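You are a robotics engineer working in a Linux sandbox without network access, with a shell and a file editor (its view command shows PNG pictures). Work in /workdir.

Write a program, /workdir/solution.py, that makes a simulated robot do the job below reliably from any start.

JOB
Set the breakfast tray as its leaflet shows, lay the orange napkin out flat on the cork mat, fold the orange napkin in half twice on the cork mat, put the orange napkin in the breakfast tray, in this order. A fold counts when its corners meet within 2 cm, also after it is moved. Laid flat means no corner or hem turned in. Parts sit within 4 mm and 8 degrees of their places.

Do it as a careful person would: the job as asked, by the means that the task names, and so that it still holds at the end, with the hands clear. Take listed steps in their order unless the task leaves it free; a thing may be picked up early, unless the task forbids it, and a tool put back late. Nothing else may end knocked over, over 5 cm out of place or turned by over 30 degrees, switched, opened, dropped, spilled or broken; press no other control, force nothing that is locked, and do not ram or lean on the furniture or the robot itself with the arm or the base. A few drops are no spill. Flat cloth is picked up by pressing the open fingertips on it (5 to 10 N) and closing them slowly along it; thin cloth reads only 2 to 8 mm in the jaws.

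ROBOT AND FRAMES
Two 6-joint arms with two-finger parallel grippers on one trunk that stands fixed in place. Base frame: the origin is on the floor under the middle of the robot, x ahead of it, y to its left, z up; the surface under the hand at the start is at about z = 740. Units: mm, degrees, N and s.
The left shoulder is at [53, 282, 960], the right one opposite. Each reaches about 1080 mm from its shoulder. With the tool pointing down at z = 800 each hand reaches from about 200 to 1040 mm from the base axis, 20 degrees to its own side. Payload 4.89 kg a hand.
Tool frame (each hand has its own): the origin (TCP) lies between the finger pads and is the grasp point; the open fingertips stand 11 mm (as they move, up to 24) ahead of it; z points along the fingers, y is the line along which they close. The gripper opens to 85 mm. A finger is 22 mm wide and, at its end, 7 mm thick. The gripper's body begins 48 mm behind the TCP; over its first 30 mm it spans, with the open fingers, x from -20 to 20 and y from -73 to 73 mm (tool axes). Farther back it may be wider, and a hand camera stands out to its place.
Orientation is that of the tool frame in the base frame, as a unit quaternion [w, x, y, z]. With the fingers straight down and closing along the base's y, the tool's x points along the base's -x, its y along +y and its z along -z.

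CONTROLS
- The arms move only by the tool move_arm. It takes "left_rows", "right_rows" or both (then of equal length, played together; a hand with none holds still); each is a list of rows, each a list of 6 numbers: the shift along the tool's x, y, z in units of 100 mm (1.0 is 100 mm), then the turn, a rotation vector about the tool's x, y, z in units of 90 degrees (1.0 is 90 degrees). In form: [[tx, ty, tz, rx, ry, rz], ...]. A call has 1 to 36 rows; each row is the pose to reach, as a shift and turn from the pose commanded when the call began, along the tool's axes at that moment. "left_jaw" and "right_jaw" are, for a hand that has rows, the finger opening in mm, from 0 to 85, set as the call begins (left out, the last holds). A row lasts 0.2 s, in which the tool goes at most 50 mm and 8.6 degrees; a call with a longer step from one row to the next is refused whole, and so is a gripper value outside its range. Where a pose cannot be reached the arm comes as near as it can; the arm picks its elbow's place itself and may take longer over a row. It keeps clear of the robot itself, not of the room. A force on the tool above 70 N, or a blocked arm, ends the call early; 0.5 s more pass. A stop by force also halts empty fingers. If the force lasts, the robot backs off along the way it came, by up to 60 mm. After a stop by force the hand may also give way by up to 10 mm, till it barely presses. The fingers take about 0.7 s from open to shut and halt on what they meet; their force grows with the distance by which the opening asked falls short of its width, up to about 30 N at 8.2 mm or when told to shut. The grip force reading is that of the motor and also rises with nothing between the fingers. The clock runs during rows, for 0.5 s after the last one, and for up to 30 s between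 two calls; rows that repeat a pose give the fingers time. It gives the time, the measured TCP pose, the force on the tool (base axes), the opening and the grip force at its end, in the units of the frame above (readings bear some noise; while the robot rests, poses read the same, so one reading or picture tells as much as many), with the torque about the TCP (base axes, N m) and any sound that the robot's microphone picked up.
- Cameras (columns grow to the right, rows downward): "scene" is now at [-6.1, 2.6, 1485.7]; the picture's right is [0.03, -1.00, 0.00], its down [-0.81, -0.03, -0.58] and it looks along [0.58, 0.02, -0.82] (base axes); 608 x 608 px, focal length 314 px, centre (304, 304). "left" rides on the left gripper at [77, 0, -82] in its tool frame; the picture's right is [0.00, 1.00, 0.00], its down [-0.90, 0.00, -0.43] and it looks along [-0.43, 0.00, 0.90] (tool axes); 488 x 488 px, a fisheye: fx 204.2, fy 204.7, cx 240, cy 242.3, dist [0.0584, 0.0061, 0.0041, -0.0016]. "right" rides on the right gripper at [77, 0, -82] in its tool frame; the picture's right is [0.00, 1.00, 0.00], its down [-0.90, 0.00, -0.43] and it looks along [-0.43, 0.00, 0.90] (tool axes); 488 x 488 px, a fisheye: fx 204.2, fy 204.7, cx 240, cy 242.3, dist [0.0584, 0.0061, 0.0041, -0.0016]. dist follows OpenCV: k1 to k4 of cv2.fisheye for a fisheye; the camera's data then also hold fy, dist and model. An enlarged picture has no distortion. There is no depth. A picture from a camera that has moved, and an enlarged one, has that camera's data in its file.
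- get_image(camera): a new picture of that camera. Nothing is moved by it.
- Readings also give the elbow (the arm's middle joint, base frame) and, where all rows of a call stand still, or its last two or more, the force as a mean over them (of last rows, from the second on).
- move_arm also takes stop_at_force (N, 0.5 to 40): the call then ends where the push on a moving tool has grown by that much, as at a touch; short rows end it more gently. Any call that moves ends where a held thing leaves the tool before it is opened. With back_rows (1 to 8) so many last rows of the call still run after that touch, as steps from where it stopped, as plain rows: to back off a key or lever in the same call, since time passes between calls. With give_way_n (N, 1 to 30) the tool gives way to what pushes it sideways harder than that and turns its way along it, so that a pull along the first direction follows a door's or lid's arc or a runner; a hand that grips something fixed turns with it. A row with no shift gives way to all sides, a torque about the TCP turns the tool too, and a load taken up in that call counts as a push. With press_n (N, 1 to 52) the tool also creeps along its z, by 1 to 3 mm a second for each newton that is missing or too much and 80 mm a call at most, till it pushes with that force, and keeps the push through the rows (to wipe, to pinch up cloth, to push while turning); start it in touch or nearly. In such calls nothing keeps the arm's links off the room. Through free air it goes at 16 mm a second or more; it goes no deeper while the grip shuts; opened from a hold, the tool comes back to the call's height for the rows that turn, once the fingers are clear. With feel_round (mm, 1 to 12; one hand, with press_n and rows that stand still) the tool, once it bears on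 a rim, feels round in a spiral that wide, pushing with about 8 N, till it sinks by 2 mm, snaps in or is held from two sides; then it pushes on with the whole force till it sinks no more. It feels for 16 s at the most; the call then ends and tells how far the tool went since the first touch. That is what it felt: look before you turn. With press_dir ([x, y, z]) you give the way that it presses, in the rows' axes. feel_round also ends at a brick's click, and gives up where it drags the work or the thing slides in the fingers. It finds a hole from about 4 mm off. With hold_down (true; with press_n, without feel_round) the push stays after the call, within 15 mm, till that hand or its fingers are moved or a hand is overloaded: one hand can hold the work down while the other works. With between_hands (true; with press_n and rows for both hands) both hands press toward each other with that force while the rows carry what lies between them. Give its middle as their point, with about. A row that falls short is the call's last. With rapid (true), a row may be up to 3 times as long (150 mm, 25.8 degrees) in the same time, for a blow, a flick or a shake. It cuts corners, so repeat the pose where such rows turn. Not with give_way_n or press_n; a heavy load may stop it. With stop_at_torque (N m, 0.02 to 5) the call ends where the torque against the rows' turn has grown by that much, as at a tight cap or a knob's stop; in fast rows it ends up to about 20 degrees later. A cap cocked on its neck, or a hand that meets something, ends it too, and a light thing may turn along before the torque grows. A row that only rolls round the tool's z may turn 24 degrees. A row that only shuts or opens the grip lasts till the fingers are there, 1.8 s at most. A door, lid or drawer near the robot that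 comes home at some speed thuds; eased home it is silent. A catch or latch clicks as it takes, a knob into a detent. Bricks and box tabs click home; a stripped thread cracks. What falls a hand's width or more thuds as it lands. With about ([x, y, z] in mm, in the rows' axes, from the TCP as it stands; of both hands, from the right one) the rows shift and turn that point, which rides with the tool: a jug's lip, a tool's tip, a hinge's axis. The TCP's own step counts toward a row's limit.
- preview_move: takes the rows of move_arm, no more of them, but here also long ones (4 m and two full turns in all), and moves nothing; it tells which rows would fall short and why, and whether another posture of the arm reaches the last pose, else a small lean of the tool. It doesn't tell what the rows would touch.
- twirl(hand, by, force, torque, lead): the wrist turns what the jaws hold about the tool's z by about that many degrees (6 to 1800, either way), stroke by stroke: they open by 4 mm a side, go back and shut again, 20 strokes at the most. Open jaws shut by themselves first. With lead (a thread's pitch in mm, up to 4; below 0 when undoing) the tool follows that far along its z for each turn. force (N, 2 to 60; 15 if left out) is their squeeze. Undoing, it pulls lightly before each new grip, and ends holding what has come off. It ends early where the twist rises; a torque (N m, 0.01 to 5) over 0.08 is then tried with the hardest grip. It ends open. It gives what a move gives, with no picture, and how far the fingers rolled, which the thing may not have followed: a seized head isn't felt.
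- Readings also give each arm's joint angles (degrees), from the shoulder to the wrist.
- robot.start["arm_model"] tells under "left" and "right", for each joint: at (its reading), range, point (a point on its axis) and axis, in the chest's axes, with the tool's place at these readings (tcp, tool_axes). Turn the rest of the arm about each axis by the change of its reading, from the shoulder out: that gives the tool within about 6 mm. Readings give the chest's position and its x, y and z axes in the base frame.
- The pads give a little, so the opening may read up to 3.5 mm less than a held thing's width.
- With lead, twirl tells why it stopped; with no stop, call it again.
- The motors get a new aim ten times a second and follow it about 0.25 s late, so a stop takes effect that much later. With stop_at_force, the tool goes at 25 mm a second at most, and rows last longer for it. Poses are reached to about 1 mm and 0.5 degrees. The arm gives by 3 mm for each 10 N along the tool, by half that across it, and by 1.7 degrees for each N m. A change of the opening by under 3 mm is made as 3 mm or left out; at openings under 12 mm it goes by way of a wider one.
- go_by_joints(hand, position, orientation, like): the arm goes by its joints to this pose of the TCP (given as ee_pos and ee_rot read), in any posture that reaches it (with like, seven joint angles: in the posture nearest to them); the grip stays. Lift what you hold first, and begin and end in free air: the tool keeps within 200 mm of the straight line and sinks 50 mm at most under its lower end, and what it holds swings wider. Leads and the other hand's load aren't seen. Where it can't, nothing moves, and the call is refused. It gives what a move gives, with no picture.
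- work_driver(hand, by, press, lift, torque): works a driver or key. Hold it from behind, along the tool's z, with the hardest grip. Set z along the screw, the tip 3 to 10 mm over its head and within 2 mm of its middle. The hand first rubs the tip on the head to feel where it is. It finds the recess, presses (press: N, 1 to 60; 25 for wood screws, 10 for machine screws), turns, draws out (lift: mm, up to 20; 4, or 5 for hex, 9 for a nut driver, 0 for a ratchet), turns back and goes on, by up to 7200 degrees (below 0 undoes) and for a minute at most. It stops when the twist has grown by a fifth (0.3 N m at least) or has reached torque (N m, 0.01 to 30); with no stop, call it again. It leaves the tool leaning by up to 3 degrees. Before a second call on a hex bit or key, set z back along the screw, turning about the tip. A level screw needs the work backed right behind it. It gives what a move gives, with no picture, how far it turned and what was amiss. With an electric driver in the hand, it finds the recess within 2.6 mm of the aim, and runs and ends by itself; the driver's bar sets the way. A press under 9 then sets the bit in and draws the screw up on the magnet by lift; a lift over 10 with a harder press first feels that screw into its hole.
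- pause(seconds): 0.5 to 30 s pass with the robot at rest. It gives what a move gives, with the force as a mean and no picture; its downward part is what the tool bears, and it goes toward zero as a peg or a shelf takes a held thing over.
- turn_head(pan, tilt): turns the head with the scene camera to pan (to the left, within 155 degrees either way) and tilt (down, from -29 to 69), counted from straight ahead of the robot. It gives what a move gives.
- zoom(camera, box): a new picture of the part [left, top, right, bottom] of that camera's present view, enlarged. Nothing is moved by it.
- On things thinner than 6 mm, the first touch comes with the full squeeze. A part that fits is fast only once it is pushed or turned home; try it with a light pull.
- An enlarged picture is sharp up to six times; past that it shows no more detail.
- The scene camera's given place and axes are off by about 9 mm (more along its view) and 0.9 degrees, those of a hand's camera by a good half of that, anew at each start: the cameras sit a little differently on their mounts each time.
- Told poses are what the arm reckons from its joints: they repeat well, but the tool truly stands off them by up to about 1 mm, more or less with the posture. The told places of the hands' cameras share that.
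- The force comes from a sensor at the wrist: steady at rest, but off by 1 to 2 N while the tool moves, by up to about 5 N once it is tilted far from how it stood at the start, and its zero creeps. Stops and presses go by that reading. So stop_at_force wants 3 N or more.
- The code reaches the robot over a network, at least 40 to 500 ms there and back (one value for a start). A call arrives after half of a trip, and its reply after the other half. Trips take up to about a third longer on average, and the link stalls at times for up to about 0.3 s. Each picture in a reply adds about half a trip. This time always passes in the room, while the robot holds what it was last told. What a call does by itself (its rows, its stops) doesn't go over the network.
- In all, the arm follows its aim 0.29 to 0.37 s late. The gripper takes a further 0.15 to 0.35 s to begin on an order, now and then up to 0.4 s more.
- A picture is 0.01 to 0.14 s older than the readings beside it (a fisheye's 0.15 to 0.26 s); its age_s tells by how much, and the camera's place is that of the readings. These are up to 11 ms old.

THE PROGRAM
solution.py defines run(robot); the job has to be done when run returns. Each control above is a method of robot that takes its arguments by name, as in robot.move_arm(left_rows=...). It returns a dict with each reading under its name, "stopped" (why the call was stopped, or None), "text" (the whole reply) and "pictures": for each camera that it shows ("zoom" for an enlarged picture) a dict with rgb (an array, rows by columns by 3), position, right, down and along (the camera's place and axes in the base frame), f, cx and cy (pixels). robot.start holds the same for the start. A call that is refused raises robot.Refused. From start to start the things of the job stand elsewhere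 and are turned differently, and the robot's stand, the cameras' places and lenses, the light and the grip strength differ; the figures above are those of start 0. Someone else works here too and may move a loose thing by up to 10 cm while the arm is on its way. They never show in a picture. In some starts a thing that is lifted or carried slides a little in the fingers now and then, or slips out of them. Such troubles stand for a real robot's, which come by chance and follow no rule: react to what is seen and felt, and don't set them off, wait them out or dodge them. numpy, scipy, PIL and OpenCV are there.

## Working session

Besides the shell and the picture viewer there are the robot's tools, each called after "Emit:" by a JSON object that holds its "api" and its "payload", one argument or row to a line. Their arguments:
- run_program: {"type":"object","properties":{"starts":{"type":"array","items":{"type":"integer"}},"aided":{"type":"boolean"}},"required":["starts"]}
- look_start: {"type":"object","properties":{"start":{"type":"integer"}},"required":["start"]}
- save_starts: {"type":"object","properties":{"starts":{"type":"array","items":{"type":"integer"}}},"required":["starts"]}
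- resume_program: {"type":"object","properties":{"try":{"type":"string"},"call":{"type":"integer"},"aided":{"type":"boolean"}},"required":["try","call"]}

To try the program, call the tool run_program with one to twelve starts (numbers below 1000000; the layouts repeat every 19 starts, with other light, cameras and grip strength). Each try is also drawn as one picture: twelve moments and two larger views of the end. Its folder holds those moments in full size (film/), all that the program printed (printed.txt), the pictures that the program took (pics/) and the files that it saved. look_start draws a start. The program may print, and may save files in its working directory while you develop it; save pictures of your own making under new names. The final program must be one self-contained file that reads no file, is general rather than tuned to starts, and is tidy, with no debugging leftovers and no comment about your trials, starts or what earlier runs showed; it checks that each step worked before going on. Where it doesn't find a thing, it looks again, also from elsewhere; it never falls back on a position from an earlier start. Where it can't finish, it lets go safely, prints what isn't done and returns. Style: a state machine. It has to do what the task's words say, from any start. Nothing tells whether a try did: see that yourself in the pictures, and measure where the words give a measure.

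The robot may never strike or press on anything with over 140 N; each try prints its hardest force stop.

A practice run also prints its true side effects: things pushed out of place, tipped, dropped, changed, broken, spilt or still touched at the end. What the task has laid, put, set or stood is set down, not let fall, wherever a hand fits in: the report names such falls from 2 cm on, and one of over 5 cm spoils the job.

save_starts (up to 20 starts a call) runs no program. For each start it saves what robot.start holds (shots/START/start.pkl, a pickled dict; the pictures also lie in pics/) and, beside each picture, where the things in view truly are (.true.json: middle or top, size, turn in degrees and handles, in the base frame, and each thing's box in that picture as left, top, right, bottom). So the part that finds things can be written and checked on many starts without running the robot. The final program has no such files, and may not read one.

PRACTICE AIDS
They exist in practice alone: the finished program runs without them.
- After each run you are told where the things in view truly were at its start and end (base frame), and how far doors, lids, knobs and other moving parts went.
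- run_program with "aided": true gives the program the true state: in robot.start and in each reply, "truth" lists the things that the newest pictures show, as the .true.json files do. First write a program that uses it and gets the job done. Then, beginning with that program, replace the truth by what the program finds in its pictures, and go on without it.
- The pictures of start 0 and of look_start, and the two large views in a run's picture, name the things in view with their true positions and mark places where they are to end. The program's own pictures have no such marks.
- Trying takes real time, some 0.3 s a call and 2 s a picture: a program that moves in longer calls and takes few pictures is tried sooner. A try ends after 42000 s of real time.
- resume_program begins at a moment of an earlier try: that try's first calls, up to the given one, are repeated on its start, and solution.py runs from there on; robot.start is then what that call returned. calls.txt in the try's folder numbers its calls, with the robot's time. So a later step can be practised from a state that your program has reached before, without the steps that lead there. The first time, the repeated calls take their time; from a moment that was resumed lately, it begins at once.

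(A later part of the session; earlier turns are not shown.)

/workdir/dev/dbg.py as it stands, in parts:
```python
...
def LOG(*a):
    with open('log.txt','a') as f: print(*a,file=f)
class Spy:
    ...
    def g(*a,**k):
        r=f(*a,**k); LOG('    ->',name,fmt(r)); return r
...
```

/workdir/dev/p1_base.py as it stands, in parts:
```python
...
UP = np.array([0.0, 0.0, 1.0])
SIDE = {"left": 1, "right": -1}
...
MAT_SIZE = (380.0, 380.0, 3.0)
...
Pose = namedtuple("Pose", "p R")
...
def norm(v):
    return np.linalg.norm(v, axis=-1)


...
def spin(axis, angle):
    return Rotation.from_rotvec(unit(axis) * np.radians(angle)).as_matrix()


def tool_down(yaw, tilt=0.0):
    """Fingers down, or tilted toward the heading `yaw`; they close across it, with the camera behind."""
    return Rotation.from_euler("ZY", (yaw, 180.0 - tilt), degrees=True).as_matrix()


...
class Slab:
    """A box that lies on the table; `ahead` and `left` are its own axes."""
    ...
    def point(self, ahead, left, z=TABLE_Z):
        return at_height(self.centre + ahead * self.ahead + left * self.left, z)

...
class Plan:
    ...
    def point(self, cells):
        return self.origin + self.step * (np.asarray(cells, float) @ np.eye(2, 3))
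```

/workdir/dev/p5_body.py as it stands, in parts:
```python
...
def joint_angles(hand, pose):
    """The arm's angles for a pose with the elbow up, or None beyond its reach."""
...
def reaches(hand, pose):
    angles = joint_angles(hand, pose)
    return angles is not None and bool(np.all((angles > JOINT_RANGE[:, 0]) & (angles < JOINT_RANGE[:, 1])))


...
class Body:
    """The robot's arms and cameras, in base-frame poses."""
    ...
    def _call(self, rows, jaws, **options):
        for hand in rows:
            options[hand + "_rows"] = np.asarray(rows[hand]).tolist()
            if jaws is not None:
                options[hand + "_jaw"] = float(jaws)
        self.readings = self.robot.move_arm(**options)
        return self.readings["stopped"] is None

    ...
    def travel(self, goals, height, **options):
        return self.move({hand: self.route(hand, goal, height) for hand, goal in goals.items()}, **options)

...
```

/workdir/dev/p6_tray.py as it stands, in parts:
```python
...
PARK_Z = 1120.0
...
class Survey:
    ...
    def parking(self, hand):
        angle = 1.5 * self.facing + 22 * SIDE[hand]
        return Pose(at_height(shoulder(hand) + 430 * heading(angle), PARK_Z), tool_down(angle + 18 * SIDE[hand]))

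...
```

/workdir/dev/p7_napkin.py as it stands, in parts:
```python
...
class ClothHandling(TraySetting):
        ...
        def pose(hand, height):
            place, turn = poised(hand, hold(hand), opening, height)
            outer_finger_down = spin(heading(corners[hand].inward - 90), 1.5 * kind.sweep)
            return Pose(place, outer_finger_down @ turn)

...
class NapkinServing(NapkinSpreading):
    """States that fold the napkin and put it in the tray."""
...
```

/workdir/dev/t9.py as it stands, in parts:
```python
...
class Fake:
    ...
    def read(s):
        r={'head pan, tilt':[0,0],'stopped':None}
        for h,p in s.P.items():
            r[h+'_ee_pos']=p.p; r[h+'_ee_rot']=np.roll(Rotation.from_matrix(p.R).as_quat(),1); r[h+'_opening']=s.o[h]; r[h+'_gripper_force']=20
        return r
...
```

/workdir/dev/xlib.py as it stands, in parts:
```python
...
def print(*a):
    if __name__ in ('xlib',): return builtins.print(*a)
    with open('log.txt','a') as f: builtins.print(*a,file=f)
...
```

View /workdir/pics/m.png

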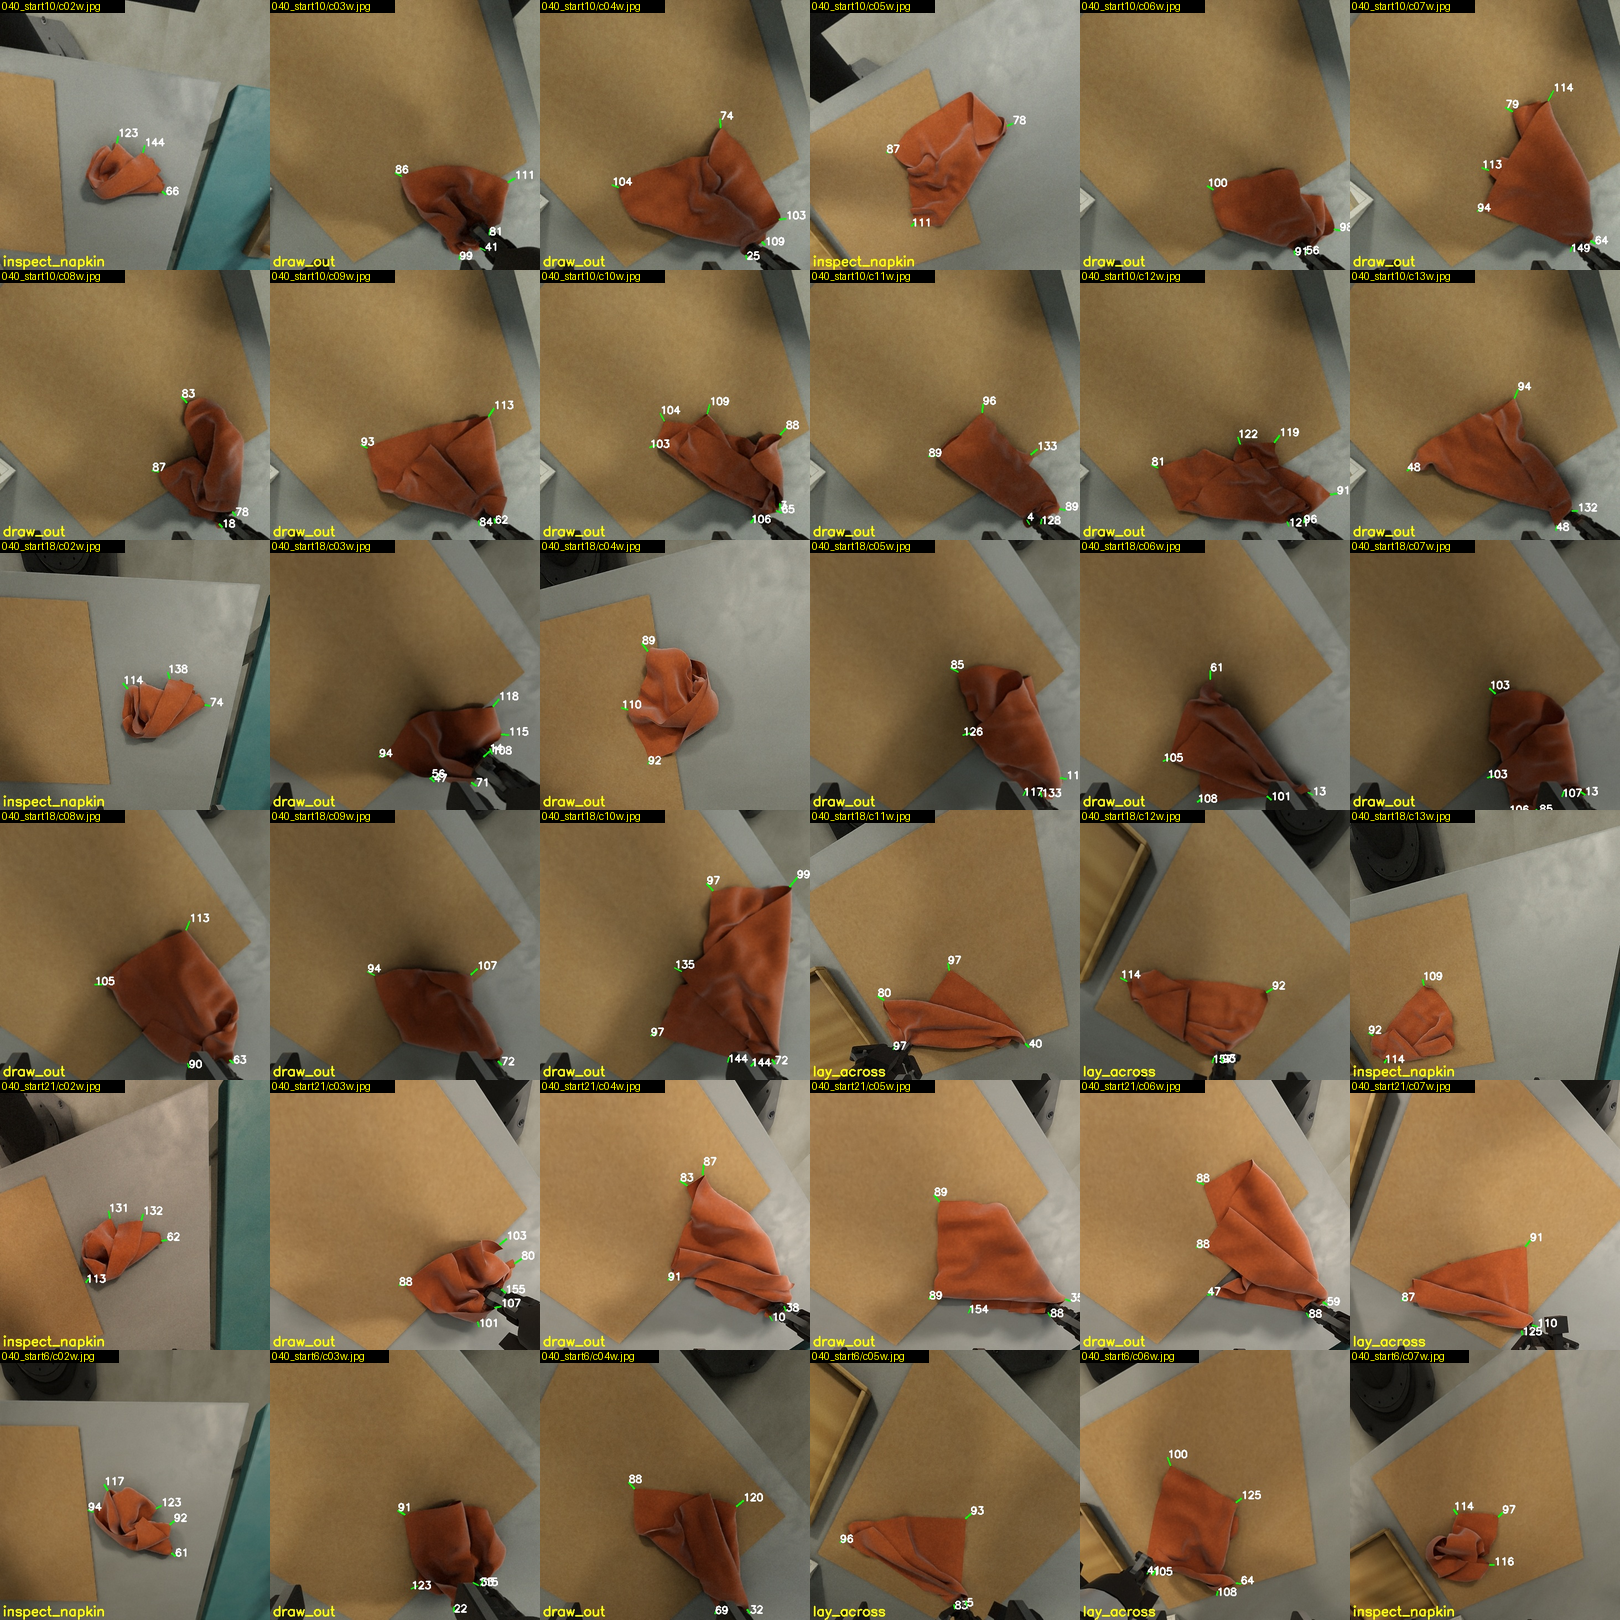

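```bash
cd /workdir && cat > dr.py <<'E'
import sys,glob,re,numpy as np
np.set_printoptions(precision=0,suppress=True,linewidth=200)
# draw_out: opening; corner distances while hanging -> how far behind the hand the farthest one lies
for d in sorted(glob.glob('runs/%s_*'%sys.argv[1]),key=lambda d:int(re.findall(r'start(\d+)',d)[0])):
    o=[]
    for part in open(d+'/log.txt').read().split('STATE ')[1:]:
        if not part.startswith('draw_out'): continue
        R=[]
        for l in part.split('\n'):
            if l.startswith('  [') and '|' in l: H=np.array(eval(re.findall(r'\| [lr] (\[[^\]]*\])',l)[0]))-[0,0,24]; op=re.findall(r' o([\d.-]+)',l)[0]; one=l.count('|')==1 and 'jaw' not in l
            elif l.startswith('     nap') and one: R.append((H,np.array(eval(l[9:l.rindex(']')+1]),float),op))
        if len(R)<4: o.append('x'); continue
        H,C,op=R[1]; D=np.linalg.norm(C-H,axis=1); k=D.argmax(); w=(R[-1][0]-H)*[1,1,0]; w/=np.linalg.norm(w)
        o.append('o%s %d/%d/%d(%+d)>%d'%(op,D.min(),np.sort(D)[2],D[k],(C[k]-H)@w,(R[-1][0]-R[-1][1][k])@w))
    print(d[14:],' | '.join(o))
E
python3 dr.py 040; echo; python3 dr.py 035
```

```text
6 o3.6 19/109/147(-62)>167 | o2.2 56/249/312(+0)>310 | x | o2.9 61/133/143(-25)>142 | o3.2 31/223/318(+10)>306 | x | o3.2 52/172/239(+9)>226
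8 o9.6 107/113/183(-26)>179 | o2.9 24/243/326(+23)>299
9 o1.9 33/231/284(+23)>277 | o1.9 64/180/317(+15)>304 | x | o4.6 85/108/191(+12)>173 | o1.9 52/245/307(+34)>264
10 o3.1 55/100/160(-46)>178 | o2.1 49/235/326(-52)>292 | x | o2.3 27/177/230(-58)>221 | o2.1 42/249/338(+24)>252 | o2.9 36/172/237(+7)>214 | o2.9 48/206/288(+12)>276 | o2.3 41/248/307(+53)>279 | o2.3 35/242/249(+48)>173 | o2.1 78/220/295(+1)>282 | o2.1 47/276/361(-46)>322
12 o2.5 93/191/227(-10)>219 | o1.5 20/282/368(-42)>357 | o2.0 110/254/254(-33)>252 | o3.2 32/199/218(-42)>208 | o1.5 110/233/261(-4)>221 | o2.0 47/233/308(+41)>269
13 o4.0 56/98/151(-68)>154 | o2.0 45/245/353(-46)>319 | x | o2.4 42/173/223(+0)>214 | o2.0 46/209/312(-7)>291
14 o3.6 14/84/197(+46)>176 | o2.9 43/211/319(-68)>307 | x
16 
17 o3.2 57/177/271(-48)>257 | o2.3 40/244/339(+61)>308 | x | o3.6 83/132/159(-5)>141 | o2.9 48/206/272(-36)>260 | o2.0 44/258/349(-39)>332
18 o4.0 63/110/131(-56)>141 | o2.2 40/240/294(-10)>270 | o2.2 44/233/313(+19)>281 | o3.2 42/180/277(+32)>249 | o2.2 52/248/322(+11)>273 | o2.5 110/169/291(-59)>280 | o2.2 46/248/321(+36)>296 | x
21 o3.7 76/121/149(-66)>151 | o2.1 44/222/283(+6)>263 | o2.3 83/259/309(-9)>285 | o2.1 45/247/328(+37)>293
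30 o3.2 42/92/137(-69)>148 | x | o2.4 94/143/179(+6)>159 | o2.0 33/235/338(+39)>289 | o2.4 122/276/290(+15)>267 | o2.0 57/271/329(+68)>292 | x | o3.6 58/113/164(+22)>122 | o1.6 30/254/362(+49)>342

0 o3.6 93/103/157(-61)>187 | o2.1 47/239/327(+25)>303
1 o3.2 86/229/276(-35)>245 | o2.1 44/248/344(-59)>339
2 o3.2 65/105/156(-77)>168 | o1.9 55/257/312(-26)>283 | o2.4 37/208/315(+22)>277
3 o2.6 83/202/244(+17)>182 | o2.6 65/160/288(+27)>258 | o1.3 105/280/321(+29)>299
4 o3.2 16/117/211(-21)>213 | o1.6 50/279/349(+43)>351
5 o3.2 49/205/231(+41)>208 | o1.2 48/240/323(+13)>315 | o2.0 140/183/201(+14)>154
7 o3.1 33/123/154(-41)>143 | o2.3 56/251/328(+36)>324
9 o1.9 36/228/292(+56)>271 | o2.3 82/270/300(+49)>290 | o1.5 40/265/285(+90)>274 | o2.3 56/175/304(+20)>264 | o2.3 39/219/317(-17)>291
10 o2.9 55/158/175(-45)>176 | o2.1 58/258/325(-33)>318
11 o3.1 44/85/136(-64)>152 | o2.0 46/235/339(-64)>313
13 o4.8 55/95/122(-49)>135 | o2.4 28/67/162(+28)>101 | o2.4 28/97/105(-17)>104 | o4.8 46/65/80(+13)>-9 | o2.8 47/136/145(-10)>131 | o2.4 21/73/153(+52)>94 | o2.4 93/180/198(+1)>172 | o2.8 62/217/274(-1)>248
15 o4.1 45/82/143(-78)>164 | o2.0 54/241/289(+4)>288 | o2.0 44/231/327(+58)>271
```

```bash
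cd /workdir; awk '/^STATE seat_part/{c++} c==3' runs/040_start16/log.txt | head -48 | cut -c1-190 | sed 's/move_arm//; s/ M\[.*//; s/  */ /g' | grep -v "stops so far"; ./lg 040_start14 | awk '/^STATE regroup/{c++} c>=1' | head -24
```

```text
STATE seat_part
 [100 141.3s r399] r_rows=6 | r [859.6, -430.7, 804.9] o38.4 g19.1 F[0.0, -0.1, 0.2]
 [101 142.2s r402] r_rows=1 | r [859.5, -430.8, 803.6] o38.4 g19.8 F[-0.1, -0.3, 0.2]
 [102 143.2s r404] r_rows=1 | r [859.4, -430.8, 802.2] o38.4 g19.7 F[0.0, 0.1, 0.4]
 [103 144.1s r407] r_rows=1 | r [859.4, -430.7, 801.0] o38.4 g19.2 F[0.4, -0.2, 0.1]
 [104 145.0s r409] r_rows=1 | r [859.4, -430.7, 799.1] o38.4 g19.9 F[0.4, -0.1, 0.5]
 [105 145.9s r413] r_rows=1 | r [859.4, -430.7, 799.0] o38.4 g19.4 F[0.3, -0.1, 3.3]
 [106 147.2s r417] stop_at_force=5 r_rows=5 | r [859.7, -430.5, 798.5] o38.4 g19.0 F[0.6, 0.2, 0.7]
 TEXT stopped in row 4 (right hand): the force on the tool changed by as much as was asked; the commanded pose now lies on the row's line, as far along as the tool got
 [107 148.4s r421] stop_at_force=5 r_rows=4 | r [859.6, -430.4, 798.2] o38.4 g19.5 F[0.7, 0.2, 1.4]
 TEXT stopped in row 3 (right hand): the force on the tool changed by as much as was asked; the commanded pose now lies on the row's line, as far along as the tool got
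 [108 149.7s r424] r_rows=1 r_jaw=53.0 | r [859.6, -430.4, 798.2] o53.6 g0.0 F[0.2, -0.2, 1.0]
 [109 151.4s r427] r_rows=5 | r [859.5, -430.3, 880.2] o53.6 g0.1 F[0.1, -0.1, 0.2]
STATE check_part
 [110 151.4s r428] zoom camera=right PIC38
STATE search_parts
 [111 155.0s r433] r_rows=10 r_jaw=85.0 | r [843.5, -310.1, 1019.7] o85.2 g0.1 F[-0.1, -0.3, 0.6]
 [112 155.0s r434] zoom camera=right PIC39
 -> find_things [('pot', [606.0, -87.6, 740.0]), ('pot', [677.7, -233.4, 740.0])]
 [113 155.0s r436] zoom camera=right PIC40
 -> find_things [('pot', [677.7, -233.2, 740.0])]
 [114 155.0s r438] zoom camera=right PIC41
 -> find_things []
 [115 155.0s r440] zoom camera=right PIC42
 -> find_things []
 [116 155.0s r442] zoom camera=right PIC43
 -> find_things [('pot', [605.9, -87.4, 740.0])]
 [117 155.0s r443] zoom camera=right PIC44
 -> find_things [('jar', [871.5, -434.4, 740.0])]
STATE choose_part
STATE pick_part
 [118 160.7s r449] r_rows=10 r_jaw=85.0 | r [948.6, -434.9, 880.4] o85.2 g0.0 F[0.2, 0.3, 0.1]
 [119 160.7s r450] zoom camera=right PIC45
 -> find_things [('jar', [868.2, -429.1, 740.0])]
 [120 163.9s r456] r_rows=6 r_jaw=53.0 | r [867.9, -429.2, 856.7] o53.3 g0.2 F[0.6, -0.1, 0.5]
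 [121 163.9s r457] zoom camera=right PIC46
 -> find_things []
STATE choose_part
STATE search_parts
 [122 166.7s r461] r_rows=8 r_jaw=85.0 | r [764.0, -391.1, 979.9] o85.2 g0.1 F[0.0, -0.3, 0.8]
 [123 166.7s r462] zoom camera=right PIC47
 -> find_things [('pot', [678.1, -233.4, 740.0])]
 [124 166.7s r464] zoom camera=right PIC48
 -> find_things []
 [125 166.7s r466] zoom camera=right PIC49
 -> find_things []
 [126 166.7s r468] zoom camera=right PIC50
 -> find_things []
STATE regroup
 [173 293.6s] l=2 l_jaw=52.0 | l [608,-297,768] o52.0 g0.1 
 nap [[636,-483,744],[638,-610,757],[697,-461,769],[619,-321,744]] 0.48 777.0
 [174 295.1s] l=4 | l [607,-297,830] o52.0 g0.0 
STATE draw_out
 [175 297.5s] r=6 | r [593,-628,1008] o2.9 g6.7 
 nap [[533,-687,766],[634,-625,962],[622,-653,780],[623,-506,744]] 0.18 997.0
 [176 301.5s] r=16 | r [710,-200,1128] o2.9 g6.5 
 nap [[597,-254,873],[760,-202,1104],[732,-248,901],[642,-332,775]] 0.25 1116.0
 [177 303.0s] r=23 | r [705,-221,1118] o0.0 g29.3 
 TEXT stopped in row 4 (right hand): the held thing left the tool; the commanded pose is now the measured one
 nap [[577,-270,828],[736,-320,890],[763,-345,752],[638,-321,744]] 0.21 966.0
STATE inspect_napkin
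 [178 304.8s] r=2 r_jaw=52.0 | r [705,-221,1118] o52.7 g0.0 
 nap [[577,-270,828],[735,-318,889],[762,-344,751],[638,-321,744]] 0.21 966.0
 [179 305.7s] r=1 | r [705,-221,1118] o52.7 g0.0 
 [180 307.2s] l=23 l_jaw=85.0 r=23 r_jaw=85.0 | l [606,-295,850] o84.8 g0.0 | r [705,-221,1118] o85.1 g0.1 
 TEXT left hand out of reach,approached as far as the arm can: row 1 (row 1: the arm would meet the other arm; short by 4.0 mm and 0.0 degrees)
 nap [[566,-250,849],[742,-314,919],[725,-352,744],[628,-332,744]] 0.21 987.0
 [181 308.1s] l=22 | l [604,-295,857] o84.8 g0.0 
 TEXT left hand out of reach,approached as far as the arm can: row 1 (row 1: the arm would meet the other arm; short by 24.0 mm and 0.0 degrees)
 nap [[565,-249,856],[741,-313,925],[724,-349,747],[628,-331,744]] 0.21 993.0
 nap [[565,-249,856],[741,-313,925],[725,-348,747],[628,-331,744]] 0.2 993.0
 -> cloth 5 area 0.217 [([808,-388],50),([759,-342],111),([517,-240],22),([529,-285],115),([587,-371],136)]
```

```bash
cd /workdir && python3 - <<'E'
import glob,re
o=[]
for f in glob.glob('runs/040_*/log.txt')+glob.glob('runs/038_*/log.txt'):
    for p in open(f).read().split('STATE ')[1:]:
        if p.startswith('seat_part'):
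            L=[l for l in p.split('\n') if l.startswith('  [')]; z=lambda l:eval(re.findall(r'\| r (\[[^\]]*\])',l)[0])[2]
            k=[i for i,l in enumerate(L) if 'stop_at' in l]
            if k and k[0]>=6: o.append((round(z(L[k[-1]])-z(L[k[0]-6])+14,1),k[0]))
print(sorted(o)[::-1][:25])
E
cat > dev/e8.py <<'E'
def run(robot):
    spy=Spy(robot); job=NapkinServing(Body(spy)); b=job.body
    t=next(t for t in robot.start['truth'] if t['name']=='cork mat'); c=t.get('centre') or t.get('top'); mat=Slab(MAT_SIZE,c[0],c[1],0 if c[1]>-300 else -45)
    b.travel({h:job.parking(h) for h in SIDE},PARK_Z)
    for h in SIDE:
        for cam in (90,-90):
            o=[]
            for y in (-85,0,85):
                for s in (30,45):
                    R=spin(-mat.left,s)@tool_down(mat.yaw+cam); g=Pose(mat.point(-233,y,741)-24*R[:,2],R)
                    now=b.pose(h); way=[Pose(g.p+150*UP+60*mat.ahead,tool_down(mat.yaw+cam)),Pose(g.p+60*UP,R),g]
                    rows=[np.r_[(p.p-now.p)@now.R/100,Rotation.from_matrix(now.R.T@p.R).as_rotvec()*2/np.pi].tolist() for p in way]
                    tx=robot.preview_move(**{h+'_rows':rows})['text']; LOG(h,cam,y,s,joint_angles(h,g),tx[:260].replace('\n',' '))
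                    o.append('%d/%d:%s%s'%(y,s,'ok' if 'every row' in tx else 'NO','' if reaches(h,g) else '*'))
            print(h,cam,*o)
E
./mk p1_base.py p2_see.py p3_parts.py p4_cloth.py p5_body.py p6_tray.py p7_napkin.py dbg.py e8.py; python3 -c "
import json,glob
f=glob.glob('/workdir/shots/0/pics/*scene*.true.json')[0]; d=json.load(open(f)); d=d if isinstance(d,list) else d['things']; print([t for t in d if 'mat' in t['name']])"
```

```text
[(7.7, 6), (7.4, 6), (7.3, 6), (7.1, 48), (7.1, 6), (3.8, 6), (3.5, 6), (3.3, 6), (2.6, 12), (2.6, 6), (2.5, 6), (2.3, 6), (2.2, 6), (2.1, 11), (2.1, 6), (2.1, 6), (2.1, 6), (2.0, 6), (1.9, 6), (1.9, 6), (1.8, 6), (1.8, 6), (1.8, 6), (1.5, 6), (1.5, 6)]
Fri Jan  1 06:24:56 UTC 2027
[{'name': 'cork mat', 'top': [763.0, 125.0, 743.0], 'size': [380.0, 380.0], 'yaw': -90.0}]
```

Emit:
{"api": "run_program", "payload": {
  "starts": [2,10,1,14],
  "aided": true
}}

```text
start 2: the program ran to its end; ended at 13 s after 25 calls; force stops 0; side effects: none; picture: runs/041_start2/film.png
truly, at the start (base frame, mm): egg cup middle [447.0, -326.0, 763.0], turned 118.0 degrees; boiled egg middle [447.0, -642.0, 767.0], turned 97.0 degrees; salt pot middle [469.0, -488.0, 768.0], turned 155.0 degrees; pepper pot middle [407.0, -242.0, 768.0], turned 135.0 degrees; little jam jar middle [456.0, -409.0, 762.0], turned 104.0 degrees; orange napkin middle [592.0, 258.0, 761.0], its own corners [[566.0, 282.0, 741.0], [604.0, 178.0, 743.0], [542.0, 284.0, 741.0], [581.0, 364.0, 741.0]], 19% lying open; cork mat top [613.0, -25.0, 743.0], turned -90.0 degrees; breakfast tray top [638.0, -370.0, 746.0], turned -90.0 degrees; egg ring middle [456.0, -552.0, 746.0], turned -90.0 degrees; breakfast tray middle [638.0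, -410.0, 752.0], turned -90.0 degrees
truly, at the end (base frame, mm): egg cup middle [447.0, -326.0, 763.0], turned 118.0 degrees; boiled egg middle [447.0, -642.0, 767.0], turned 97.0 degrees; salt pot middle [469.0, -488.0, 768.0], turned 155.0 degrees; pepper pot middle [407.0, -242.0, 768.0], turned 135.0 degrees; little jam jar middle [456.0, -409.0, 762.0], turned 104.0 degrees; orange napkin middle [592.0, 258.0, 761.0], its own corners [[566.0, 282.0, 741.0], [604.0, 178.0, 743.0], [542.0, 284.0, 741.0], [581.0, 364.0, 741.0]], 19% lying open; cork mat top [613.0, -25.0, 743.0], turned -90.0 degrees; breakfast tray top [638.0, -370.0, 746.0], turned -90.0 degrees; rack post middle [493.0, 720.0, 872.0], turned -90.0 degrees; rack post middle [563.0, 720.0, 872.0], turned -90.0 degrees; rack post middle [633.0, 720.0, 872.0], turned -90.0 degrees; egg ring middle [456.0, -552.0, 746.0], turned -90.0 degrees; rack post middle [703.0, 720.0, 872.0], turned -90.0 degrees
left 90 -85/30:ok -85/45:ok 0/30:ok 0/45:ok 85/30:ok 85/45:ok
left -90 -85/30:ok -85/45:ok 0/30:ok 0/45:ok 85/30:ok 85/45:ok
right 90 -85/30:ok -85/45:ok 0/30:ok 0/45:ok 85/30:ok 85/45:ok
right -90 -85/30:ok -85/45:ok 0/30:ok 0/45:ok 85/30:ok 85/45:ok

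start 10: the program ran to its end; ended at 5 s after 25 calls; force stops 0; side effects: none; picture: runs/041_start10/film.png
truly, at the start (base frame, mm): egg cup middle [304.0, -320.0, 763.0], turned -86.0 degrees; boiled egg middle [357.0, -513.0, 767.0], turned -100.0 degrees; salt pot middle [276.0, -90.0, 768.0], turned -67.0 degrees; pepper pot middle [273.0, -212.0, 768.0], turned 132.0 degrees; little jam jar middle [332.0, -235.0, 762.0], turned -95.0 degrees; orange napkin middle [419.0, 458.0, 762.0], its own corners [[398.0, 476.0, 741.0], [432.0, 374.0, 743.0], [368.0, 499.0, 754.0], [419.0, 560.0, 741.0]], 17% lying open; cork mat top [463.0, 125.0, 743.0], turned -90.0 degrees; breakfast tray top [488.0, -220.0, 746.0], turned -90.0 degrees; breakfast tray middle [488.0, -260.0, 752.0], turned -90.0 degrees; breakfast tray leaflet middle [796.0, -89.0, 873.0], turned -82.0 degrees; egg ring middle [306.0, -402.0, 746.0], turned -90.0 degrees
truly, at the end (base frame, mm): egg cup middle [304.0, -320.0, 763.0], turned -86.0 degrees; boiled egg middle [357.0, -513.0, 767.0], turned -100.0 degrees; salt pot middle [276.0, -90.0, 768.0], turned -67.0 degrees; pepper pot middle [273.0, -212.0, 768.0], turned 132.0 degrees; little jam jar middle [332.0, -235.0, 762.0], turned -95.0 degrees; orange napkin middle [419.0, 458.0, 762.0], its own corners [[398.0, 476.0, 741.0], [432.0, 374.0, 743.0], [368.0, 499.0, 754.0], [419.0, 560.0, 741.0]], 17% lying open; cork mat top [463.0, 125.0, 743.0], turned -90.0 degrees; breakfast tray top [488.0, -220.0, 746.0], turned -90.0 degrees; rack post middle [483.0, 870.0, 872.0], turned -90.0 degrees; rack post middle [553.0, 870.0, 872.0], turned -90.0 degrees; lemon square middle [488.0, -812.0, 762.0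], turned -92.0 degrees; brownie middle [388.0, -812.0, 762.0], turned -87.0 degrees; egg ring middle [306.0, -402.0, 746.0], turned -90.0 degrees
left 90 -85/30:NO -85/45:NO 0/30:NO* 0/45:NO* 85/30:NO* 85/45:NO*
left -90 -85/30:NO -85/45:NO 0/30:NO* 0/45:NO* 85/30:NO* 85/45:NO*
right 90 -85/30:NO -85/45:NO 0/30:NO 0/45:NO 85/30:NO 85/45:NO
right -90 -85/30:NO -85/45:NO 0/30:NO 0/45:NO 85/30:NO 85/45:NO

start 1: the program ran to its end; ended at 13 s after 25 calls; force stops 0; side effects: none; picture: runs/041_start1/film.png
truly, at the start (base frame, mm): egg cup middle [499.0, -271.0, 763.0], turned -81.0 degrees; boiled egg middle [517.0, -383.0, 771.0], turned -94.0 degrees; salt pot middle [513.0, -181.0, 768.0], turned -163.0 degrees; pepper pot middle [530.0, -61.0, 768.0], turned -5.0 degrees; little jam jar middle [514.0, -457.0, 762.0], turned 66.0 degrees; orange napkin middle [657.0, 454.0, 758.0], its own corners [[615.0, 467.0, 745.0], [640.0, 379.0, 741.0], [657.0, 536.0, 756.0], [644.0, 545.0, 741.0]], 20% lying open; cork mat top [663.0, 175.0, 743.0], turned -90.0 degrees; breakfast tray top [688.0, -170.0, 746.0], turned -90.0 degrees; breakfast tray middle [688.0, -210.0, 752.0], turned -90.0 degrees; breakfast tray leaflet middle [981.0, -174.0, 873.0], turned -92.0 degrees; egg ring middle [517.0, -383.0, 746.0], turned -94.0 degrees
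truly, at the end (base frame, mm): egg cup middle [499.0, -271.0, 763.0], turned -81.0 degrees; boiled egg middle [517.0, -383.0, 771.0], turned -94.0 degrees; salt pot middle [513.0, -181.0, 768.0], turned -163.0 degrees; pepper pot middle [530.0, -61.0, 768.0], turned -5.0 degrees; little jam jar middle [514.0, -457.0, 762.0], turned 66.0 degrees; orange napkin middle [657.0, 454.0, 758.0], its own corners [[615.0, 467.0, 745.0], [640.0, 379.0, 741.0], [657.0, 536.0, 756.0], [644.0, 545.0, 741.0]], 20% lying open; cork mat top [663.0, 175.0, 743.0], turned -90.0 degrees; breakfast tray top [688.0, -170.0, 746.0], turned -90.0 degrees; brownie middle [588.0, -762.0, 762.0], turned -87.0 degrees; egg ring middle [517.0, -383.0, 746.0], turned -94.0 degrees; rack post middle [543.0, 920.0, 872.0], turned -90.0 degrees
left 90 -85/30:ok -85/45:ok 0/30:ok 0/45:ok 85/30:ok* 85/45:NO*
left -90 -85/30:ok -85/45:ok 0/30:ok 0/45:ok 85/30:ok* 85/45:NO*
right 90 -85/30:ok -85/45:ok 0/30:ok 0/45:ok 85/30:ok 85/45:NO
right -90 -85/30:ok -85/45:ok 0/30:ok 0/45:ok 85/30:ok 85/45:NO

start 14: the program ran to its end; ended at 6 s after 25 calls; force stops 0; side effects: none; picture: runs/041_start14/film.png
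truly, at the start (base frame, mm): egg cup middle [248.0, -669.0, 763.0], turned -108.0 degrees; boiled egg middle [295.0, -572.0, 767.0], turned 139.0 degrees; salt pot middle [380.0, -494.0, 768.0], turned -135.0 degrees; pepper pot middle [352.0, -542.0, 768.0], turned -121.0 degrees; little jam jar middle [320.0, -634.0, 762.0], turned -144.0 degrees; orange napkin middle [854.0, -250.0, 763.0], its own corners [[865.0, -211.0, 741.0], [785.0, -297.0, 743.0], [850.0, -216.0, 767.0], [958.0, -195.0, 741.0]], 20% lying open; cork mat top [663.0, -486.0, 743.0], turned -135.0 degrees; breakfast tray top [437.0, -748.0, 746.0], turned -135.0 degrees; egg ring middle [180.0, -748.0, 746.0], turned -135.0 degrees; breakfast tray middle [409.0, -776.0, 752.0], turned -135.0 degrees; lemon square middle [18.0, -1167.0, 762.0], turned -137.0 degrees; brownie middle [-52.0, -1096.0, 762.0], turned -132.0 degrees; breakfast tray leaflet middle [596.0, -1009.0, 873.0], turned -132.0 degrees
truly, at the end (base frame, mm): egg cup middle [248.0, -669.0, 763.0], turned -108.0 degrees; boiled egg middle [295.0, -572.0, 767.0], turned 139.0 degrees; salt pot middle [380.0, -494.0, 768.0], turned -135.0 degrees; pepper pot middle [352.0, -542.0, 768.0], turned -121.0 degrees; little jam jar middle [320.0, -634.0, 762.0], turned -144.0 degrees; orange napkin middle [854.0, -250.0, 763.0], its own corners [[865.0, -211.0, 741.0], [785.0, -297.0, 743.0], [850.0, -216.0, 767.0], [958.0, -195.0, 741.0]], 20% lying open; cork mat top [663.0, -486.0, 743.0], turned -135.0 degrees; breakfast tray top [437.0, -748.0, 746.0], turned -135.0 degrees; egg ring middle [180.0, -748.0, 746.0], turned -135.0 degrees; breakfast tray middle [409.0, -776.0, 752.0], turned -135.0 degrees
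left 90 -85/30:NO -85/45:NO 0/30:ok 0/45:ok 85/30:ok 85/45:ok
left -90 -85/30:NO -85/45:NO 0/30:ok 0/45:ok 85/30:ok 85/45:ok
right 90 -85/30:ok* -85/45:ok* 0/30:ok 0/45:ok 85/30:ok 85/45:ok
right -90 -85/30:ok* -85/45:ok* 0/30:ok 0/45:ok 85/30:ok 85/45:ok
```

```bash
cd /workdir && grep -E "^(left|right)" runs/041_start2/log.txt runs/041_start10/log.txt -h | grep -v "every row" | cut -c1-230 | awk 'NR%3==1'; python3 - <<'E'
import glob,re
for f in glob.glob('runs/040_*/log.txt')+glob.glob('runs/038_*/log.txt'):
    n=0
    for p in open(f).read().split('STATE ')[1:]:
        if p.startswith('seat_part'):
            L=[l for l in p.split('\n') if l.startswith('  [')]; z=lambda l:eval(re.findall(r'\| r (\[[^\]]*\])',l)[0])[2]
            k=[i for i,l in enumerate(L) if 'stop_at' in l]
            if k and k[0]>=6 and z(L[k[-1]])-z(L[k[0]-6])+14>5: print(f[5:17],L[0].split('|')[1][:36],[re.findall(r'F(\[[^\]]*\])',l)[0] for l in L[k[0]-2:k[0]+2]])
E
```

```text
left 90 -85 30 [ 63.9  28.3 143.  185.6  63.3 150.5] left hand would fall short: row 3 (row 3: the arm would meet the robot's body; short by 58.0 mm and 0.0 degrees; no clear posture reaches the last pose from here)
left 90 0 45 [ 66.5  44.6 154.4 220.7  49.6 148.5] left hand would fall short: row 2, 3 (row 2: the arm would meet the robot's body; short by 9.0 mm and 4.0 degrees; no clear posture reaches the last pose from here)
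left -90 -85 30 [ 63.9  28.3 143.  185.6  63.3 -29.5] left hand would fall short: row 3 (row 3: the arm would meet the robot's body; short by 58.0 mm and 0.0 degrees; no clear posture reaches the last pose from here)
left -90 0 45 [ 66.5  44.6 154.4 220.7  49.6 -31.5] left hand would fall short: row 2, 3 (row 2: the arm would meet the robot's body; short by 9.0 mm and 4.0 degrees; no clear posture reaches the last pose from here)
right 90 -85 30 [ 68.5  31.3 130.4 173.7 117.7 -24.4] right hand would fall short: row 3 (row 3: the arm would meet the robot's body; short by 49.0 mm and 0.0 degrees; no clear posture reaches the last pose from here)
right 90 0 45 [ 77.7  42.6 116.  170.6 133.7 -17.2] right hand would fall short: row 2, 3 (row 2: the arm would meet the robot's body; short by 6.0 mm and 2.0 degrees; no clear posture reaches the last pose from here)
right -90 -85 30 [ 68.5  31.3 130.4 173.7 117.7 155.6] right hand would fall short: row 3 (row 3: the arm would meet the robot's body; short by 49.0 mm and 0.0 degrees; no clear posture reaches the last pose from here)
right -90 0 45 [ 77.7  42.6 116.  170.6 133.7 162.8] right hand would fall short: row 2, 3 (row 2: the arm would meet the robot's body; short by 6.0 mm and 2.0 degrees; no clear posture reaches the last pose from here)
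040_start16/  r [859.6, -430.7, 804.9] o38.4 g19. ['[0.4, -0.1, 0.5]', '[0.3, -0.1, 3.3]', '[0.6, 0.2, 0.7]', '[0.7, 0.2, 1.4]']
040_start10/  r [402.7, -378.8, 808.4] o31.7 g30. ['[-0.1, 0.3, -0.9]', '[0.1, 0.0, 1.2]', '[0.6, 0.3, -0.2]', '[0.3, 0.4, -0.1]']
040_start14/  r [380.1, -919.9, 807.5] o47.5 g35. ['[0.1, -0.3, -0.4]', '[0.1, -0.2, 1.1]', '[0.2, -0.2, 0.5]', '[0.4, -0.2, 1.0]']
038_start20/  r [710.5, -330.7, 804.4] o38.9 g21. ['[0.1, 0.8, -1.2]', '[0.2, 1.7, 1.0]', '[1.0, 1.2, -0.4]', '[0.4, 1.1, 0.1]']
038_start33/  r [339.1, -876.4, 804.2] o38.4 g24. ['[0.2, -0.6, 0.1]', '[1.8, -2.0, 1.9]', '[0.6, -0.7, -0.2]', '[0.7, -0.7, -0.5]']
```

```bash
cd /workdir; python3 - <<'E'
import glob,re,numpy as np
np.set_printoptions(precision=1,suppress=True,linewidth=200)
for f in sorted(glob.glob('runs/040_*/log.txt')+glob.glob('runs/035_*/log.txt')):
    P=open(f).read().split('STATE '); C=None
    for a,b in zip(P,P[1:]):
        n=re.findall(r'nap (\[\[.*\]\])',a)
        if n: C=np.array(eval(n[-1]),float)
        if b.startswith('fold_once'):
            T=np.array([t[0] for t in eval(re.findall(r'area [\d.]+ (\[.*\])',a)[-1])]); T=np.array([T[np.linalg.norm(T-c[:2],axis=1).argmin()] for c in C])
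            H=np.array([eval(x) for x in re.findall(r'\| [lr] (\[[^\]]*\])',[l for l in b.split('\n') if 'press_n' in l][0])]); o=[]
            for h in H:
                i=np.argsort(np.linalg.norm(C-h,axis=1))[:2]; i=i[np.argsort(C[i,0])]
                o.append('len %.0f z%s tiperr %s pinch-truemid %.1f'%(C[i[1],0]-C[i[0],0],C[i,2]-744,T[i,0]-C[i,0],h[0]-C[i,0].mean()))
            print(f[5:16],*o,sep=' | ')
E
```

```text
035_start0/ | len 290 z[0. 0.] tiperr [2. 0.] pinch-truemid -0.8 | len 294 z[0. 0.] tiperr [ 0. -2.] pinch-truemid -4.9
035_start15 | len 290 z[3. 0.] tiperr [-2. -1.] pinch-truemid -2.6 | len 290 z[0. 0.] tiperr [1. 1.] pinch-truemid -1.5
035_start3/ | len 292 z[11.  4.] tiperr [-6.  1.] pinch-truemid -8.0 | len 289 z[0. 0.] tiperr [0. 1.] pinch-truemid -2.4
035_start4/ | len 291 z[0. 0.] tiperr [-1.  0.] pinch-truemid -1.8 | len 294 z[0. 0.] tiperr [ 1. -2.] pinch-truemid -3.2
040_start12 | len 291 z[1. 0.] tiperr [0. 2.] pinch-truemid -3.0 | len 290 z[7. 0.] tiperr [-1.  2.] pinch-truemid -7.9
040_start12 | len 287 z[1. 0.] tiperr [0. 2.] pinch-truemid -4.4 | len 291 z[6. 0.] tiperr [-2.  0.] pinch-truemid -5.8
040_start17 | len 290 z[3. 8.] tiperr [-1.  4.] pinch-truemid -4.4 | len 290 z[0. 0.] tiperr [1. 0.] pinch-truemid -4.7
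040_start21 | len 282 z[0. 7.] tiperr [1. 3.] pinch-truemid 0.5 | len 286 z[ 2. 13.] tiperr [0. 5.] pinch-truemid -5.1
040_start21 | len 284 z[1. 8.] tiperr [1. 3.] pinch-truemid -1.3 | len 287 z[ 2. 10.] tiperr [-2.  4.] pinch-truemid -4.7
040_start8/ | len 290 z[2. 8.] tiperr [-2.  1.] pinch-truemid -6.3 | len 293 z[0. 3.] tiperr [ 0. -1.] pinch-truemid -6.8
040_start8/ | len 294 z[1. 0.] tiperr [-1. -2.] pinch-truemid -5.1 | len 290 z[0. 1.] tiperr [0. 1.] pinch-truemid -5.8
040_start8/ | len 294 z[0. 0.] tiperr [-1. -2.] pinch-truemid -6.4 | len 288 z[0. 0.] tiperr [ 1. -2.] pinch-truemid -6.4
040_start9/ | len 279 z[0. 0.] tiperr [-1.  3.] pinch-truemid 0.5 | len 291 z[10.  3.] tiperr [-4.  0.] pinch-truemid -4.1
```

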